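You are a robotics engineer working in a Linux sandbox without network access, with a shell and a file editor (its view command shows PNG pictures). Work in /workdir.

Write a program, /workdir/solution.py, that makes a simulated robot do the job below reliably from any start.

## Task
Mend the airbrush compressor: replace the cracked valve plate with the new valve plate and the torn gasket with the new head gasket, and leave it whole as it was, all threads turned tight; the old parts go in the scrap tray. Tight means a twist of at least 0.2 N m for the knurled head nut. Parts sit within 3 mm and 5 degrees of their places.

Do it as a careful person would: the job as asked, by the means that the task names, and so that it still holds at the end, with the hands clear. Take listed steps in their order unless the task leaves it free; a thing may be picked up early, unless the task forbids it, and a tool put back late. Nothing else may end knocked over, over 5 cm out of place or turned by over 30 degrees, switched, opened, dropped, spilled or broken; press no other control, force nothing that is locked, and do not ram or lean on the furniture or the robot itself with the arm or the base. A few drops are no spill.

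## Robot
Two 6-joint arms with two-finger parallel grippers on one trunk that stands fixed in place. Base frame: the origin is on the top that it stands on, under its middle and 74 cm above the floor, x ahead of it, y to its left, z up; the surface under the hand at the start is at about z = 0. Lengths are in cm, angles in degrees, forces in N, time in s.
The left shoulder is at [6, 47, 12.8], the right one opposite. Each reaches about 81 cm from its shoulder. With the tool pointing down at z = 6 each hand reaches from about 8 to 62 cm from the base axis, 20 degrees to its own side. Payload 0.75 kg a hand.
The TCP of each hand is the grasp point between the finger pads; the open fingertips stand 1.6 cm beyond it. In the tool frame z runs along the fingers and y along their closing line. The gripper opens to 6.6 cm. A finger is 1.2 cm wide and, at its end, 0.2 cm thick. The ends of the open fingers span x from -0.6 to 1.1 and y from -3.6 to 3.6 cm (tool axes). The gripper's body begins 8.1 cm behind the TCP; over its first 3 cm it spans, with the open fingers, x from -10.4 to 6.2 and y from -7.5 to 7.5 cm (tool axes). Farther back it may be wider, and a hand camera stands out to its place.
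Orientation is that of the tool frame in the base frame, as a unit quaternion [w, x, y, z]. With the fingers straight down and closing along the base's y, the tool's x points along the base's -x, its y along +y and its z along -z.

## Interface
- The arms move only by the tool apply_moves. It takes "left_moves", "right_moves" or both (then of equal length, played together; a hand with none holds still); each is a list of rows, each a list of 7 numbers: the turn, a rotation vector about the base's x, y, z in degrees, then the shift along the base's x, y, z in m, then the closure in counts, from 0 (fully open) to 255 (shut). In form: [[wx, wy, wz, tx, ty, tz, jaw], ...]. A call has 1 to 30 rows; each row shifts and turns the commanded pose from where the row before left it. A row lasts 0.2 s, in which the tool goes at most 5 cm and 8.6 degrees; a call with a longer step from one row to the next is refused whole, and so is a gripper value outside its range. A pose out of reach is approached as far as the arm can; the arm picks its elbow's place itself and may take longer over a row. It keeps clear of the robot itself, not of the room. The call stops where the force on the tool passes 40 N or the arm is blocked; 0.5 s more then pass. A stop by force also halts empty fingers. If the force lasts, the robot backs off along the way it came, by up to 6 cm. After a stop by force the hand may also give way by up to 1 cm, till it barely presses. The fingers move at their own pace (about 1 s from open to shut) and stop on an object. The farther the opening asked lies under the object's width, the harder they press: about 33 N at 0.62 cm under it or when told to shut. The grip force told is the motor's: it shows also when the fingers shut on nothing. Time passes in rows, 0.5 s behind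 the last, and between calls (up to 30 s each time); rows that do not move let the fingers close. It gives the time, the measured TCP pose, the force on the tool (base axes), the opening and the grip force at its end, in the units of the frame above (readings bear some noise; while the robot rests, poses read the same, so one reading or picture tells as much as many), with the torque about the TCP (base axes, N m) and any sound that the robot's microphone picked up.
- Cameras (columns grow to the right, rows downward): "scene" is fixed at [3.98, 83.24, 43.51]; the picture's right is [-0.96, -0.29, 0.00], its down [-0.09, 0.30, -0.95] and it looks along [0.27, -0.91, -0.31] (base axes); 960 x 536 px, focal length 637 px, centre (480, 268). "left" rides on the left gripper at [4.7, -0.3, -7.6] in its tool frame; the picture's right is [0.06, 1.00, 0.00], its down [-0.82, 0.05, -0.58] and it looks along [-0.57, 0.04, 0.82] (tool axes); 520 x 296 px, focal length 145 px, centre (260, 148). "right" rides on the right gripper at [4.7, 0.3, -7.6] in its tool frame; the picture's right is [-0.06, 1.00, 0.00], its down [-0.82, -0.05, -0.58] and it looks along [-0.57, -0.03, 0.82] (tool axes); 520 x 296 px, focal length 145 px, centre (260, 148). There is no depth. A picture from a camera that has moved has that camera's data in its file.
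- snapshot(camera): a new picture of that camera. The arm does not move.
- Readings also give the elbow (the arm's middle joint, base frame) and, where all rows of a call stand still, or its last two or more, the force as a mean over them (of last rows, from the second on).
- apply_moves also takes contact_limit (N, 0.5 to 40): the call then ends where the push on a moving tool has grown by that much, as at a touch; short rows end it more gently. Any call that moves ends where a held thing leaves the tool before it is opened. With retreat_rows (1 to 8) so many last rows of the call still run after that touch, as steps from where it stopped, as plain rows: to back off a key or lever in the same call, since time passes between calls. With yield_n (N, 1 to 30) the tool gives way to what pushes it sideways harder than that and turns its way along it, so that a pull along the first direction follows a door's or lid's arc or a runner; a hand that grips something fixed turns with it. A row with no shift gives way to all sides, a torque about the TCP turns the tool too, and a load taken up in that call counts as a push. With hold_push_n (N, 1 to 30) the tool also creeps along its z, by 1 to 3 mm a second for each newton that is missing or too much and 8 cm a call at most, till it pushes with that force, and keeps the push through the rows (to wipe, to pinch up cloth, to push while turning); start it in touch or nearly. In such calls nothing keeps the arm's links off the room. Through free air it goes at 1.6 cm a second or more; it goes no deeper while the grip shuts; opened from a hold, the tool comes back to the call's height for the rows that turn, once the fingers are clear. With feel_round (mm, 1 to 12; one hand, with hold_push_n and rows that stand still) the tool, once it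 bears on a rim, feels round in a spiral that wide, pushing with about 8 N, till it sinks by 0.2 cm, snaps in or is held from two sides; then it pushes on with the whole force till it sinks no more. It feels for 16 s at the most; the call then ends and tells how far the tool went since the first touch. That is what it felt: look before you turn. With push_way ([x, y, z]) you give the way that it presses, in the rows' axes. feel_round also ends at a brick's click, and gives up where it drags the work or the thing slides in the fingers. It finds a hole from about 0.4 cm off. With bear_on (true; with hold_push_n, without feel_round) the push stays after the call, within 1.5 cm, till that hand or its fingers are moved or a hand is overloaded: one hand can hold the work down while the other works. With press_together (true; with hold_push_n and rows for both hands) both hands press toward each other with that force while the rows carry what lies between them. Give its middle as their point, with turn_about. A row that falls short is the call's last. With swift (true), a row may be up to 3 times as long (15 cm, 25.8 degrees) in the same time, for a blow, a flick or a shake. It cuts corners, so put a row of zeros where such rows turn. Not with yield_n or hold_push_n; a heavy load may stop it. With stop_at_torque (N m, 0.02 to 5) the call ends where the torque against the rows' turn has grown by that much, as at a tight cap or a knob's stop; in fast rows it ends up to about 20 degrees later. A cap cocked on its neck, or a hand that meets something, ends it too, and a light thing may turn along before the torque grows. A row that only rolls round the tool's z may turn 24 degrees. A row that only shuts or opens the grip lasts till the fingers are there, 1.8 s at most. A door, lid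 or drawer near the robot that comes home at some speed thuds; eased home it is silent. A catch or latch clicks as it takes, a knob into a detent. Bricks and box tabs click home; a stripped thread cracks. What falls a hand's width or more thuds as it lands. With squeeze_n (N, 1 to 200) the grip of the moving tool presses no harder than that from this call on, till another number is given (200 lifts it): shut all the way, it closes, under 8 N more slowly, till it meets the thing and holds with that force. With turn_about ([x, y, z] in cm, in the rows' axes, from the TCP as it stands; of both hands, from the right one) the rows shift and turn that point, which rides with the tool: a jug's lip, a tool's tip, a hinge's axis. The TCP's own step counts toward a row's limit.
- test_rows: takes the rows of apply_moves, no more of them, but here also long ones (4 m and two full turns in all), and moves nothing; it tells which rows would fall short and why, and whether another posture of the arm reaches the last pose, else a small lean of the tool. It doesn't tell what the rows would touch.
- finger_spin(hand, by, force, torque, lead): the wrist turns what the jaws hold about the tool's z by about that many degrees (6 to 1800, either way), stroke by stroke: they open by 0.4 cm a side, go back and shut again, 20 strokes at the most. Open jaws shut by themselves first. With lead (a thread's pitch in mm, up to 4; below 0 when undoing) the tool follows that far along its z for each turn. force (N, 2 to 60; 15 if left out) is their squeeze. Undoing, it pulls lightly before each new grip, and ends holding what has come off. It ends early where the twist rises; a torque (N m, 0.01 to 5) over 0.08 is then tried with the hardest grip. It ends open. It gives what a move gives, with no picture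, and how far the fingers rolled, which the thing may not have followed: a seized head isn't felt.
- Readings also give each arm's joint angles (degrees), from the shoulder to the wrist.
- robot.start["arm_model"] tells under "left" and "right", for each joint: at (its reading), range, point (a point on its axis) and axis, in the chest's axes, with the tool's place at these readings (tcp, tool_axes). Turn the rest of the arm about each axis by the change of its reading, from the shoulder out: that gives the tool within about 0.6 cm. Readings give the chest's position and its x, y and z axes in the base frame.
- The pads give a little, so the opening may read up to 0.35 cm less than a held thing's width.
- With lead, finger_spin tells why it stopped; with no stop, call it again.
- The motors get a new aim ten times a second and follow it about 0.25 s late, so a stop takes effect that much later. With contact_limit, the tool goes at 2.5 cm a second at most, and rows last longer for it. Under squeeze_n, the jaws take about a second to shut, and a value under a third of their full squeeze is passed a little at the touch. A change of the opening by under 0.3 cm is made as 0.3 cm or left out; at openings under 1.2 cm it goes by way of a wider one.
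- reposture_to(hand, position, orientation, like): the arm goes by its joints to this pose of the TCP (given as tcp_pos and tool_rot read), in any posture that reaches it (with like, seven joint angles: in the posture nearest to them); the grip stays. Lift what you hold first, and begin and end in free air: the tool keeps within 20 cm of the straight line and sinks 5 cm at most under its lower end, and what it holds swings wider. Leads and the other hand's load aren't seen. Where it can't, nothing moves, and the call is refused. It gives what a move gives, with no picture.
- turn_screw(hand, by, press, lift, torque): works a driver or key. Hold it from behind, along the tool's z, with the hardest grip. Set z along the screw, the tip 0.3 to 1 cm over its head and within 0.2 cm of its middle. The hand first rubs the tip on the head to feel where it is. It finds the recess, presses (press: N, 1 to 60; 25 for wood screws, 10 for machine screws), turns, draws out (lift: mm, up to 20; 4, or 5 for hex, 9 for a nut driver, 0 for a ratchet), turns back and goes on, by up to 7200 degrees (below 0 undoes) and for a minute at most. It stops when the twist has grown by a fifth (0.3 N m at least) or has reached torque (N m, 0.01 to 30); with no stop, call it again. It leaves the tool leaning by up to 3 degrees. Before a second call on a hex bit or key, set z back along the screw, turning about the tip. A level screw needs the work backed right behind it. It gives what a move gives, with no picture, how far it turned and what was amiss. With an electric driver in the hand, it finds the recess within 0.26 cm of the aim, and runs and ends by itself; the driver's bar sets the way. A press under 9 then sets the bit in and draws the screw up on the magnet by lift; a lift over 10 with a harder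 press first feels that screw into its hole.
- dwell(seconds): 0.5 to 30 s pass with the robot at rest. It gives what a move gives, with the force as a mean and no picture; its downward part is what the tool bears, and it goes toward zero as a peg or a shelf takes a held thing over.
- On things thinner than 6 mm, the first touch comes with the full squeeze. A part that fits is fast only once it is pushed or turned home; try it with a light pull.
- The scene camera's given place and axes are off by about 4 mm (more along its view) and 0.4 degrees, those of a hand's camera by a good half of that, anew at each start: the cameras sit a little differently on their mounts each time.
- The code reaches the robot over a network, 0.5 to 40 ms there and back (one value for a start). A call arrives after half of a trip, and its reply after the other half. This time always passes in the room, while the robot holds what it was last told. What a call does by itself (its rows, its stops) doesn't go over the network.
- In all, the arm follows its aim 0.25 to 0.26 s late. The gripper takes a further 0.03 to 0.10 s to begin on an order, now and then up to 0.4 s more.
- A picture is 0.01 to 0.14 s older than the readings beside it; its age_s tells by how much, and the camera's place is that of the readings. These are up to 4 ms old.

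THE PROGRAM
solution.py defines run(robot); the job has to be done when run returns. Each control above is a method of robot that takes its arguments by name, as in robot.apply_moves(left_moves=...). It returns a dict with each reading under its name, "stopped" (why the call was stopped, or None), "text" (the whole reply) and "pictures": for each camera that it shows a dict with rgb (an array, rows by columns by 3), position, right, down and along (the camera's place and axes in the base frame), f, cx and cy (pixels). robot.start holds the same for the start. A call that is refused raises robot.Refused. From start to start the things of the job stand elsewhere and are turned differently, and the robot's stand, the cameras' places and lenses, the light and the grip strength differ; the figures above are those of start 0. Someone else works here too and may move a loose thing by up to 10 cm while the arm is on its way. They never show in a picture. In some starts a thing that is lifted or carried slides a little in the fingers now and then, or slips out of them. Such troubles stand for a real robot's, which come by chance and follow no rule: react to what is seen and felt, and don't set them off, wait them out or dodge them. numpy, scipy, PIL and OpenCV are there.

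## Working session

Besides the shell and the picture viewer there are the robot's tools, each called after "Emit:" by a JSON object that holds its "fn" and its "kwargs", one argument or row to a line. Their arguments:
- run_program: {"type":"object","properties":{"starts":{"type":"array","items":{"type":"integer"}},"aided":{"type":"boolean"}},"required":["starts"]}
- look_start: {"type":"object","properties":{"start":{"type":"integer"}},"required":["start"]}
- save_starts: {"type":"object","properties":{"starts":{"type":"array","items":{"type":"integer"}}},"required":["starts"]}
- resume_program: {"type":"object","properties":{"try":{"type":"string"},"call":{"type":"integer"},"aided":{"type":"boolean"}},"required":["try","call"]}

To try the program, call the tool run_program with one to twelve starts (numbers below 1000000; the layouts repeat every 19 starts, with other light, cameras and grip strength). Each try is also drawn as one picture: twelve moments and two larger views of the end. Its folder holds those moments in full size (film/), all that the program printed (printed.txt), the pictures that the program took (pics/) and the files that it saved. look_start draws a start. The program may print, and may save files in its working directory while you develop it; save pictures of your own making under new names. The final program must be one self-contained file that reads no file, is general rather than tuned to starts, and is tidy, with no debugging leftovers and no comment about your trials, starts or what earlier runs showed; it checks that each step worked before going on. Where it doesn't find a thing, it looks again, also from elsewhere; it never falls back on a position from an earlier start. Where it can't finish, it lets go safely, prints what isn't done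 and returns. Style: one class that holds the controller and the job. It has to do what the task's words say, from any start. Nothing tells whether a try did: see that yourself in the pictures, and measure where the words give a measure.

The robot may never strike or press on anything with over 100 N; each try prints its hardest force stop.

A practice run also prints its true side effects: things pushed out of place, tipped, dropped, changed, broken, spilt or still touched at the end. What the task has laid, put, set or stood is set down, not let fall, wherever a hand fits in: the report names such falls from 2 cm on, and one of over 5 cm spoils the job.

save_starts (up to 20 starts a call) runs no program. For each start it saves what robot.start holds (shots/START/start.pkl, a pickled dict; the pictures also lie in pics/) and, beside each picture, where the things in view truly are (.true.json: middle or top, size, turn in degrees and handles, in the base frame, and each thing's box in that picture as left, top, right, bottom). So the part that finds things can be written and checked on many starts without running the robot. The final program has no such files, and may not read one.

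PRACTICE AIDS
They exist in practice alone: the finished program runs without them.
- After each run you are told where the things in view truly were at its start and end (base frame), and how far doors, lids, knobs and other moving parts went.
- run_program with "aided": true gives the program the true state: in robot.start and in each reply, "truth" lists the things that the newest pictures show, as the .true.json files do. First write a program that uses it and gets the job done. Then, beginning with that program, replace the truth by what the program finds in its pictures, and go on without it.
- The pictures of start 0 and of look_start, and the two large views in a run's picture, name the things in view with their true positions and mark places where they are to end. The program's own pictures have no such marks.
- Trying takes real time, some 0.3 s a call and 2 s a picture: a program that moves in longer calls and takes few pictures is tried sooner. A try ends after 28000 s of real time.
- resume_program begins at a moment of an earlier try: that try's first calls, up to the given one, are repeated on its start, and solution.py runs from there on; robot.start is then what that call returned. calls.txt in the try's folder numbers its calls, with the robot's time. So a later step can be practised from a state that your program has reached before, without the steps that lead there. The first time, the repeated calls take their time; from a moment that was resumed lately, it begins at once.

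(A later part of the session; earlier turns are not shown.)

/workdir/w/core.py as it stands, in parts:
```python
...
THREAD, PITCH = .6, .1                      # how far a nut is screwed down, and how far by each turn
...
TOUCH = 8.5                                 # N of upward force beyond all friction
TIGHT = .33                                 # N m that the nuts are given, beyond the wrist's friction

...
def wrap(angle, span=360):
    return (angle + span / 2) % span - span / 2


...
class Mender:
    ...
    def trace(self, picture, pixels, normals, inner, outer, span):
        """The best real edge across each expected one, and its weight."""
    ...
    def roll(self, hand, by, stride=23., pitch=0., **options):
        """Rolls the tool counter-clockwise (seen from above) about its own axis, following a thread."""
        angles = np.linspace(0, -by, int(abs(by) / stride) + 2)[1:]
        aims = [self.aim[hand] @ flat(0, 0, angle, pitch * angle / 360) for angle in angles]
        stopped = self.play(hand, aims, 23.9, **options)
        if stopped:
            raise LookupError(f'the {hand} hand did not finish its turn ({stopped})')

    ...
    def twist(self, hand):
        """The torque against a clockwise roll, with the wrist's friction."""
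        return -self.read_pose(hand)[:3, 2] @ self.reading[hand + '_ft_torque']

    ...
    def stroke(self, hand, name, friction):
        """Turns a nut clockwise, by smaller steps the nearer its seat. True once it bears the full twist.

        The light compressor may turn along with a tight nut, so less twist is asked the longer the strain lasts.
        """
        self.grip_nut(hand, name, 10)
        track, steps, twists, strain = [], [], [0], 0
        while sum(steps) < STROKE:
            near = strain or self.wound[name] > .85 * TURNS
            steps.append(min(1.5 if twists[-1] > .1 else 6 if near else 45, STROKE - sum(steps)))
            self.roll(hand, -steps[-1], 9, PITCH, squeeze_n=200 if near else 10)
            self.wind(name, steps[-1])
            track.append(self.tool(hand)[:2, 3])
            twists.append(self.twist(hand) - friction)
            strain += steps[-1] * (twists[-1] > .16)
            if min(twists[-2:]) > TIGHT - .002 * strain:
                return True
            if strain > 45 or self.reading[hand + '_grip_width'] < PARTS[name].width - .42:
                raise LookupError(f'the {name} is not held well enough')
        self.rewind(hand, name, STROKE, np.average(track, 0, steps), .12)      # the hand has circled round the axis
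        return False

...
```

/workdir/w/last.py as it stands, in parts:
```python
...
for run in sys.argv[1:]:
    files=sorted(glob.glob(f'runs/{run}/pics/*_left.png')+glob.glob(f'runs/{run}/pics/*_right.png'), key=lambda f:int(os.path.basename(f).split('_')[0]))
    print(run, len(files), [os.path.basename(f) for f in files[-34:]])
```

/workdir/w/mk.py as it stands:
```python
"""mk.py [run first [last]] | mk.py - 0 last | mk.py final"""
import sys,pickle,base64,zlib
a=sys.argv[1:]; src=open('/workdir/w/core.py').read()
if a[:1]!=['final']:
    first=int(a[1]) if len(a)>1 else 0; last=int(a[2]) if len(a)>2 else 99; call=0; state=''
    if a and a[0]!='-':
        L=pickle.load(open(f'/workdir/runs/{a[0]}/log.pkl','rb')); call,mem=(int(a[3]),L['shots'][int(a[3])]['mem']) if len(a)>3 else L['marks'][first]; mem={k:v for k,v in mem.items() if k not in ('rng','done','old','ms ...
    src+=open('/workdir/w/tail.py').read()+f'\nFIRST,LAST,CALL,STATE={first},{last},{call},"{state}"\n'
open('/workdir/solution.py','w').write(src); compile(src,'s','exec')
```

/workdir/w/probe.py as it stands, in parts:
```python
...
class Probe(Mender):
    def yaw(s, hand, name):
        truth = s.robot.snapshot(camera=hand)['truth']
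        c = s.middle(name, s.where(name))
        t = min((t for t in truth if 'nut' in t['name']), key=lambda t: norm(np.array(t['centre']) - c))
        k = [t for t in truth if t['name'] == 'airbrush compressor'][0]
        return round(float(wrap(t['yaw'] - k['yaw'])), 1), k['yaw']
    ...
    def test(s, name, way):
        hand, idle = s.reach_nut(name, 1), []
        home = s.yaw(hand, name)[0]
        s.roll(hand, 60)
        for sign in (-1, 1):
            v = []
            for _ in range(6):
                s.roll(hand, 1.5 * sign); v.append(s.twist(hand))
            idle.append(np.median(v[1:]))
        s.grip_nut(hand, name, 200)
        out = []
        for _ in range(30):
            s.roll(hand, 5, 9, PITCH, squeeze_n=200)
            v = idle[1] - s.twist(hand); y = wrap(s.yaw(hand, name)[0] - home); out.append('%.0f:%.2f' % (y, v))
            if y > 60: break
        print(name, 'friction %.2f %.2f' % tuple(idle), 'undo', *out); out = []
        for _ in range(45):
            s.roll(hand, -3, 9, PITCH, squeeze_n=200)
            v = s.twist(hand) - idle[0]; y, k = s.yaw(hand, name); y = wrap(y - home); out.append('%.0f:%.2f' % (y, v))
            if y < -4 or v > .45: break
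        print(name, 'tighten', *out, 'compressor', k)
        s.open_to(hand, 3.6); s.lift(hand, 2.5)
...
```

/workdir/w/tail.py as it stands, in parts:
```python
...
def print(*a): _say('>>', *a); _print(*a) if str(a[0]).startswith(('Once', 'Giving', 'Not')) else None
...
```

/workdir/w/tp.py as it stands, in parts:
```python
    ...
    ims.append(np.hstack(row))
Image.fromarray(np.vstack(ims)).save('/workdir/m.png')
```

```bash
cd /workdir; python3 - <<'E'
s=open('w/probe.py').read()
s=s.replace("s.roll(hand, 60)\n","s.roll(hand, 90)\n")
s=s.replace("if y > 60: break","if y > 38: break")
s=s.replace("""        for _ in range(45):
            s.roll(hand, -3, 9, PITCH, squeeze_n=200)
            v = s.twist(hand) - idle[0]; y, k = s.yaw(hand, name); y = wrap(y - home); out.append('%.0f:%.2f' % (y, v))
            if y < -4 or v > .45: break
""","""        k0 = s.yaw(hand, name)[1]
        for _ in range(32):
            s.roll(hand, -3, 9, PITCH, squeeze_n=200)
            v = s.twist(hand); y, k = s.yaw(hand, name); y = wrap(y - home)
            out.append('%.0f:%.2f' % (y, v) + ('(c%+.0f)' % (k - k0) if k != k0 else ''))
            if abs(k - k0) > 3 or v > .8 or s.reading[hand + '_grip_width'] < 2.1: break
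        out.append('grip %.2f %.0f N' % (s.reading[hand + '_grip_width'], s.reading[hand + '_finger_force']))
""")
s=s.replace("v = idle[1] - s.twist(hand); y","v = -s.twist(hand); y")
open('w/probe.py','w').write(s)
E
python3 w/probe.py 213; for s in 200 203 205 210; do tail -1 runs/033_start$s/calls.txt; done
```

```text
1425 1580.1 s reposture_to
1400 1561.1 s reposture_to
1461 1637.3 s reposture_to
1353 1500.5 s reposture_to
```

Emit:
{"fn": "resume_program", "kwargs": {
  "try": "033_start213",
  "call": 1566,
  "aided": true
}}

```text
start 213: the program ran to its end; ended at 1907 s after 266 calls; force stops 0; side effects: none; picture: runs/037_start213/film.png
truly, at the start (base frame, cm): airbrush compressor middle [37.6, -6.1, 9.5], turned -96.0 degrees; valve plate middle [28.2, 21.4, 2.0], turned -103.0 degrees; head gasket middle [37.5, 19.3, 1.9], turned -103.0 degrees; cylinder head middle [39.1, -6.3, 14.2], turned -96.0 degrees; head cover middle [39.1, -6.3, 15.9], turned -96.0 degrees; spacer sleeve middle [39.4, -3.2, 16.9], turned -96.0 degrees; knurled head nut middle [39.4, -3.2, 18.1], turned -96.0 degrees; knurled head nut middle [38.7, -9.4, 18.1], turned -96.0 degrees; cracked valve plate middle [39.1, -6.3, 12.2], turned -96.0 degrees; torn gasket middle [39.1, -6.3, 12.8], turned -96.0 degrees; scrap tray inside top [29.7, -32.2, 0.4], turned -94.0 degrees; scrap tray middle [29.7, -32.2, 1.3], turned -94.0 degrees; spares board middle [32.9, 20.4, 0.8], turned -103.0 degrees; compressor leaflet middle [62.1, -4.2, 13.3], turned -89.0 degrees
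truly, at the end (base frame, cm): airbrush compressor middle [37.2, -6.2, 9.5], turned -95.0 degrees; valve plate middle [38.6, -6.4, 12.2], turned -95.0 degrees; head gasket middle [38.6, -6.4, 12.8], turned -95.0 degrees; cylinder head middle [38.6, -6.4, 14.2], turned -95.0 degrees; head cover middle [38.6, -6.4, 15.9], turned -95.0 degrees; spacer sleeve middle [38.4, -9.5, 16.9], turned -63.0 degrees; knurled head nut middle [38.9, -3.3, 18.1], turned -127.0 degrees; knurled head nut middle [38.4, -9.4, 18.1], turned -180.0 degrees; cracked valve plate middle [25.9, -31.7, 0.8], turned 87.0 degrees; torn gasket middle [32.9, -32.5, 0.7], turned 86.0 degrees; scrap tray inside top [29.7, -32.2, 0.4], turned -94.0 degrees; compressor leaflet middle [62.1, -4.2, 13.3], turned -89.0 degrees; scrap tray middle [29.7, -32.2, 1.3], turned -94.0 degrees; spares board middle [32.7, 20.6, 0.8], turned -102.0 degrees
first nut friction 0.07 -0.06 undo 0:0.10 0:0.16 1:0.28 5:0.22 10:0.16 16:0.14 20:0.12 26:0.09 31:0.09 35:0.10 41:0.10
first nut tighten 38:0.11 35:0.11 32:0.12 30:0.12 27:0.10 23:0.13 20:0.18 17:0.14 15:0.16 12:0.24 9:0.29 6:0.30 3:0.32 1:0.31 -2:0.38 -4:0.46 -6:0.44 -8:0.44 -9:0.48 -11:0.52 -11:0.43 -11:0.41 -11:0.03 -11:0.07 grip 0.65 0 N compressor -94.0
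second nut friction 0.06 -0.07 undo 0:0.16 1:0.33 6:0.24 11:0.22 16:0.15 21:0.13 26:0.10 31:0.07 36:0.06 41:0.10
second nut tighten 39:0.06 36:0.14 33:0.11 30:0.11 27:0.11 24:0.10 21:0.13 18:0.14 15:0.18 12:0.24 9:0.28 6:0.33 4:0.33 1:0.40 -1:0.43 -4:0.46 -6:0.51 -8:0.53 -9:0.52 -9:0.52 -9:0.48 -9:0.45 -10:0.43 -10:0.17 -10:0.14 -10:0.18 -10:0.18 -10:0.31 -10:0.33 -10:0.38 -10:0.48 -10:0.45(c-1) grip 2.18 33 N compressor -95.0
```

Emit:
{"fn": "save_starts", "kwargs": {
  "starts": [200,203,210]
}}

```text
shots/200: start.pkl, pics/000_scene.true.json, pics/000_right.true.json, pics/000_left.true.json
shots/203: start.pkl, pics/000_scene.true.json, pics/000_right.true.json, pics/000_left.true.json
shots/210: start.pkl, pics/000_scene.true.json, pics/000_right.true.json, pics/000_left.true.json
```

```bash
cd /workdir; python3 w/probe.py 203; python3 - <<'E'
import glob,re,numpy as np
out=[]
for d in sorted(glob.glob('/workdir/runs/02[1-5]_*')+glob.glob('/workdir/runs/03[0-2]_*')):
    t=open(d+'/trace.txt').read()
    f=[float(x) for x in re.findall(r'shut \d+ (?:cylinder head|head cover) \S+ (\S+)',t)]
    if f: out.append((round(np.median(f),1),d[-12:].lstrip('s/'),t.count('held well')))
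print(sorted(out))
E
```

```text
[(np.float64(32.3), '024_start32', 0), (np.float64(32.4), '030_start58', 0), (np.float64(32.6), '021_start10', 0), (np.float64(32.6), '022_start14', 0), (np.float64(32.6), '025_start43', 0), (np.float64(32.6), '030_start62', 0), (np.float64(32.7), '021_start13', 0), (np.float64(32.7), '023_start11', 0), (np.float64(32.7), '023_start26', 0), (np.float64(32.7), '030_start61', 0), (np.float64(32.7), '032_start77', 0), (np.float64(32.7), '032_start82', 0), (np.float64(32.7), '032_start89', 0), (np.float64(32.7), '032_start92', 0), (np.float64(32.8), '021_start11', 0), (np.float64(32.8), '021_start6', 0), (np.float64(32.8), '021_start8', 0), (np.float64(32.8), '022_start3', 0), (np.float64(32.8), '023_start16', 0), (np.float64(32.8), '023_start3', 0), (np.float64(32.8), '024_start20', 0), (np.float64(32.8), '024_start23', 0), (np.float64(32.8), '024_start30', 0), (np.float64(32.8), '024_start34', 0), (np.float64(32.8), '024_start37', 0), (np.float64(32.8), '025_start40', 0), (np.float64(32.8), '025_start41', 0), (np.float64(32.8), '025_start42', 0), (np.float64(32.8), '025_start45', 0), (np.float64(32.8), '030_start57', 0), (np.float64(32.8), '030_start59', 0), (np.float64(32.8), '030_start65', 0), (np.float64(32.8), '030_start72', 0), (np.float64(32.8), '030_start75', 0), (np.float64(32.8), '032_start94', 0), (np.float64(32.8), '032_start99', 0), (np.float64(32.9), '021_start2', 0), (np.float64(32.9), '023_start10', 0), (np.float64(32.9), '024_start27', 0), (np.float64(32.9), '024_start28', 0), (np.float64(32.9), '025_start47', 0), (np.float64(32.9), '032_start61', 0), (np.float64(33.0), '021_start5', 0), (np.float64(33.0), '023_start12', 0), (np.float64(33.0), '023_start13', 1), (np.float64(33.0), '023_start17', 0), (np.float64(33.0), '024_start21',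 0), (np.float64(33.0), '030_start63', 0), (np.float64(33.0), '032_start108', 0), (np.float64(33.0), '032_start80', 0), (np.float64(33.1), '021_start3', 0), (np.float64(33.1), '030_start60', 0), (np.float64(33.1), '032_start76', 0), (np.float64(33.2), '022_start0', 0), (np.float64(33.2), '030_start64', 0), (np.float64(33.2), '032_start85', 0), (np.float64(33.3), '024_start24', 0), (np.float64(33.3), '032_start70', 0)]
```

Emit:
{"fn": "resume_program", "kwargs": {
  "try": "033_start203",
  "call": 1400,
  "aided": true
}}

```text
start 203: the program ran to its end; ended at 1740 s after 269 calls; force stops 0; side effects: none; picture: runs/039_start203/film.png
truly, at the start (base frame, cm): airbrush compressor middle [36.9, -4.4, 9.5], turned -96.0 degrees; valve plate middle [27.8, 20.6, 2.0], turned -98.0 degrees; head gasket middle [37.3, 19.2, 1.9], turned -98.0 degrees; cylinder head middle [38.4, -4.6, 14.2], turned -96.0 degrees; head cover middle [38.4, -4.6, 15.9], turned -96.0 degrees; spacer sleeve middle [38.7, -1.5, 16.9], turned -96.0 degrees; spacer sleeve middle [38.1, -7.7, 16.9], turned -96.0 degrees; knurled head nut middle [38.7, -1.5, 18.1], turned -96.0 degrees; knurled head nut middle [38.1, -7.7, 18.1], turned -96.0 degrees; cracked valve plate middle [38.4, -4.6, 12.2], turned -96.0 degrees; torn gasket middle [38.4, -4.6, 12.8], turned -96.0 degrees; scrap tray inside top [34.1, -32.4, 0.4], turned -104.0 degrees; scrap tray middle [34.1, -32.4, 1.3], turned -104.0 degrees; spares board middle [32.5, 19.9, 0.8], turned -98.0 degrees; compressor leaflet middle [60.6, -6.6, 13.3], turned -94.0 degrees
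truly, at the end (base frame, cm): airbrush compressor middle [37.2, -4.7, 9.5], turned -98.0 degrees; valve plate middle [38.6, -5.0, 12.2], turned -97.0 degrees; head gasket middle [38.6, -5.0, 12.8], turned -97.0 degrees; cylinder head middle [38.6, -5.0, 14.2], turned -98.0 degrees; head cover middle [38.6, -5.0, 15.9], turned -98.0 degrees; spacer sleeve middle [39.0, -1.8, 16.9], turned -106.0 degrees; spacer sleeve middle [38.2, -8.0, 16.9], turned -78.0 degrees; knurled head nut middle [39.1, -1.8, 18.1], turned -115.0 degrees; knurled head nut middle [38.3, -8.0, 18.1], turned 158.0 degrees; cracked valve plate middle [31.3, -31.8, 0.8], turned 75.0 degrees; torn gasket middle [37.3, -33.4, 0.7], turned 75.0 degrees; scrap tray inside top [34.9, -32.6, 0.4], turned -105.0 degrees; compressor leaflet middle [60.6, -6.6, 13.3], turned -94.0 degrees; scrap tray middle [34.9, -32.6, 1.3], turned -105.0 degrees; spares board middle [32.4, 20.0, 0.8], turned -98.0 degrees
first nut friction 0.08 -0.10 undo 5:0.32 10:0.22 15:0.20 20:0.16 25:0.13 30:0.12 36:0.12 41:0.11
first nut tighten 39:0.13 36:0.13 33:0.17 30:0.15 28:0.18 25:0.15 22:0.17 19:0.17 17:0.19 14:0.23 12:0.17 12:0.10 12:0.14 12:0.16 11:0.24 9:0.24 7:0.28 4:0.33 2:0.35 -1:0.39 -3:0.42 -5:0.50 -7:0.52 -9:0.57 -10:0.58 -11:0.55 -11:0.54 -11:0.54 -12:0.48 -12:0.25 -12:0.12 -12:0.12 grip 2.35 33 N compressor -96.0
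second nut friction 0.07 -0.09 undo 4:0.31 9:0.24 14:0.19 19:0.15 34:0.14 39:0.12
second nut tighten 37:0.12 34:0.14 31:0.12 28:0.12 25:0.12 22:0.10 19:0.14 17:0.19 14:0.23 11:0.24 8:0.24 5:0.30 3:0.33 0:0.37 -2:0.39 -4:0.38 -6:0.44 -8:0.52 -10:0.58 -10:0.52 -11:0.53 -11:0.50 -11:0.49 -11:0.29 -11:0.21 -11:0.21 -11:0.29 -12:0.35 -12:0.39(c-1) -12:0.46(c-1) -12:0.53(c-1) -11:0.42(c-2) grip 2.19 33 N compressor -98.0
```

```bash
cd /workdir; python3 - <<'E'
s=open('w/core.py').read()
s=s.replace("TIGHT = .33                                 # N m that the nuts are given, beyond the wrist's friction",
            "TIGHT = .37                                 # N m beyond the wrist's friction; side loads feign a part of it")
s=s.replace("""        The light compressor may turn along with a tight nut, so less twist is asked the longer the strain lasts.
""","""        The fingers may slip or the light compressor turn along, so less twist is asked the longer the strain lasts.
""")
s=s.replace("""            if min(twists[-2:]) > TIGHT - .002 * strain:
                return True
""","""            if min(twists[-2:]) > TIGHT - .002 * strain:
                print(f'The {name} bears a twist of {min(twists[-2:]):.2f} N m.')
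                return True
""")
open('w/core.py','w').write(s)
E
diff w/core.py w/core_032.py; cd w; python3 mk.py final; cd ..; awk 'length>125' solution.py | wc -l
for s in 204 205 208 213; do echo $s; ls runs/033_start$s/pics/*.png | xargs -n1 basename | sed 's/_left.png/L/;s/_right.png/R/' | sort -n | tr '\n' ' '; echo; done
```

```text
28c28
< TIGHT = .37                                 # N m beyond the wrist's friction; side loads feign a part of it
---
> TIGHT = .33                                 # N m that the nuts are given, beyond the wrist's friction
1462c1462
<         The fingers may slip or the light compressor turn along, so less twist is asked the longer the strain lasts.
---
>         The light compressor may turn along with a tight nut, so less twist is asked the longer the strain lasts.
1475d1474
<                 print(f'The {name} bears a twist of {min(twists[-2:]):.2f} N m.')
0
204
000L 000R 000_scene.png 004L 007L 009L 011R 013R 016R 021L 024L 026L 029L 031L 037R 040R 042R 045R 047R 054L 061L 125R 131R 141R 144R 161R 163R 169R 217R 222R 232R 234R 251R 253R 258R 271R 273R 291R 293R 299R 309R 311R 328R 330R 336R 352R 354R 370R 372R 382R 402R 404R 425R 427R 429R 440R 468R 470R 484R 486R 488R 490R 503R 528R 530R 547R 549R 553L 560L 571L 573L 578L 582L 588L 613L 615L 621L 632L 634L 639L 641L 649L 672L 676R 684R 686R 688R 691R 693R 695R 697R 702L 709L 722L 724L 740L 742L 750L 761L 763L 766L 767L 779L 806L 810R 818R 828R 830R 836R 838R 853R 869R 871R 879R 890R 892R 897R 899R 916R 921R 925R 941R 946R 950R 985R 987R 995R 1005R 1007R 1015R 1019R 1044R 1046R 1054R 1065R 1067R 1071R 1073R 1097R 1099R 1106R 1266R 1270R 1278R 1288R 1290R 1295R 1298R 1318R 1320R 1324R 1489R 
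205
000L 000R 000_scene.png 004L 007L 009L 011R 013R 016R 021R 024R 026R 029R 031R 036L 039L 041L 044L 046L 049L 057L 116L 121L 133L 135L 151L 153L 157L 208L 214L 222L 224L 242L 245L 250L 265L 268L 285L 288L 294L 307L 310L 326L 328L 337L 352L 354L 372L 374L 382L 411L 413L 433L 438R 442L 453L 471L 473L 494L 498R 507R 521R 524R 540R 542R 544R 549L 561L 582L 584L 606L 611R 620R 632R 634R 651R 653R 657L 664L 673L 675L 680L 683L 690L 716L 718L 726L 737L 739L 745L 749L 761L 765L 770L 773L 781L 802L 804L 812L 824L 827L 832L 834L 847L 871L 873L 882L 892L 894L 900L 903L 911L 929L 931L 939L 950L 952L 958L 963L 986L 988L 997L 1007L 1009L 1014L 1018L 1044L 1046L 1055L 1067L 1069L 1072L 1074L 1076L 1078L 1080L 1087L 1099L 1101L 1106L 1110L 1134L 1136L 1141L 1301L 1307L 1315L 1326L 1328L 1332L 1336L 1356L 1358L 1362L 1524L 
208
000L 000R 000_scene.png 004L 007L 009L 011R 013R 016R 021R 024R 026R 029R 031R 036L 039L 041L 044L 046L 049L 057L 117L 123L 135L 138L 154L 156L 163L 212L 214L 226L 228L 249L 251L 259L 275L 278L 294L 296L 303L 314L 316L 334L 336L 344L 359L 361L 381L 383L 393L 414L 416L 434L 440R 444L 455L 478L 481L 497L 502R 513R 526R 528R 544R 546R 548R 552L 564L 586L 589L 606L 611R 620R 630R 632R 647R 649R 653L 660L 671L 673L 679L 683L 690L 713L 715L 723L 734L 736L 742L 746L 756L 777L 779L 786L 800L 803L 808L 810L 823L 827L 833L 837L 845L 872L 874L 882L 892L 894L 899L 902L 912L 933L 935L 943L 953L 955L 961L 964L 990L 992L 999L 1009L 1011L 1016L 1020L 1030L 1037L 1040L 1071L 1073L 1081L 1091L 1093L 1100L 1105L 1121L 1123L 1128L 1281L 1286L 1294L 1296L 1304L 1315L 1317L 1324L 1326L 1344L 1346L 1352L 1514L 
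213
000L 000R 000_scene.png 004L 007L 009L 011R 013R 016R 021L 024L 026L 029L 031L 037R 040R 042R 045R 047R 050R 056R 116R 117R 128R 130R 147R 150R 155R 203R 208R 219R 221R 239R 241R 247R 260R 263R 280R 283R 288R 301R 304R 321R 323R 330R 344R 346R 362R 364R 371R 392R 394R 414R 416R 418R 430R 439R 441R 443R 445R 457R 474R 477R 491R 493R 495R 497R 509R 532R 534R 548R 550R 554L 561L 572L 574L 591L 596R 605R 617R 619R 623R 625R 634R 659R 663L 670L 682L 684L 702L 706R 716R 729R 731R 736R 738R 746R 771R 773R 780R 792R 796R 801R 803R 809R 833R 836R 844R 855R 857R 860R 863R 873R 890R 892R 901R 911R 913R 918R 921R 950R 952R 961R 971R 973R 978R 981R 1006R 1008R 1017R 1028R 1030R 1035R 1037R 1052R 1058R 1062R 1086R 1088R 1094R 1262R 1266R 1274R 1284R 1286R 1291R 1295R 1310R 1314R 1317R 1331R 1336R 1338R 1350R 1354R 1356R 1374R 1380R 1383R 1400R 1406R 1410R 1427R 1433R 1435R 1459R 1461R 1465R 1629R 
```

```bash
cd /workdir; cat > w/sheet.py <<'E'
"""sheet.py RUN:n,n,n ... -> m.png"""
import sys, glob, cv2, numpy as np
rows=[]
for a in sys.argv[1:]:
    r,ns=a.split(':'); row=[]
    for n in ns.split(','):
        f=[f for f in glob.glob(f'/workdir/runs/{r}/pics/{int(n):03d}_*.png')][0]
        im=cv2.imread(f)[:260,90:430].copy(); cv2.putText(im,r[-3:]+' '+n,(4,16),0,.55,(0,0,255),2); row.append(im)
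    rows.append(np.hstack(row))
w=max(r.shape[1] for r in rows)
cv2.imwrite('/workdir/m.png',np.vstack([np.pad(r,((0,0),(0,w-r.shape[1]),(0,0))) for r in rows]))
E
python3 w/sheet.py 033_start204:750,761,763,766,779 033_start205:1046,1055,1067,1069,1076 033_start208:1128,1286,1294,1296,1304 033_start213:430,439,441,445,457
```

```text
(no output)
```

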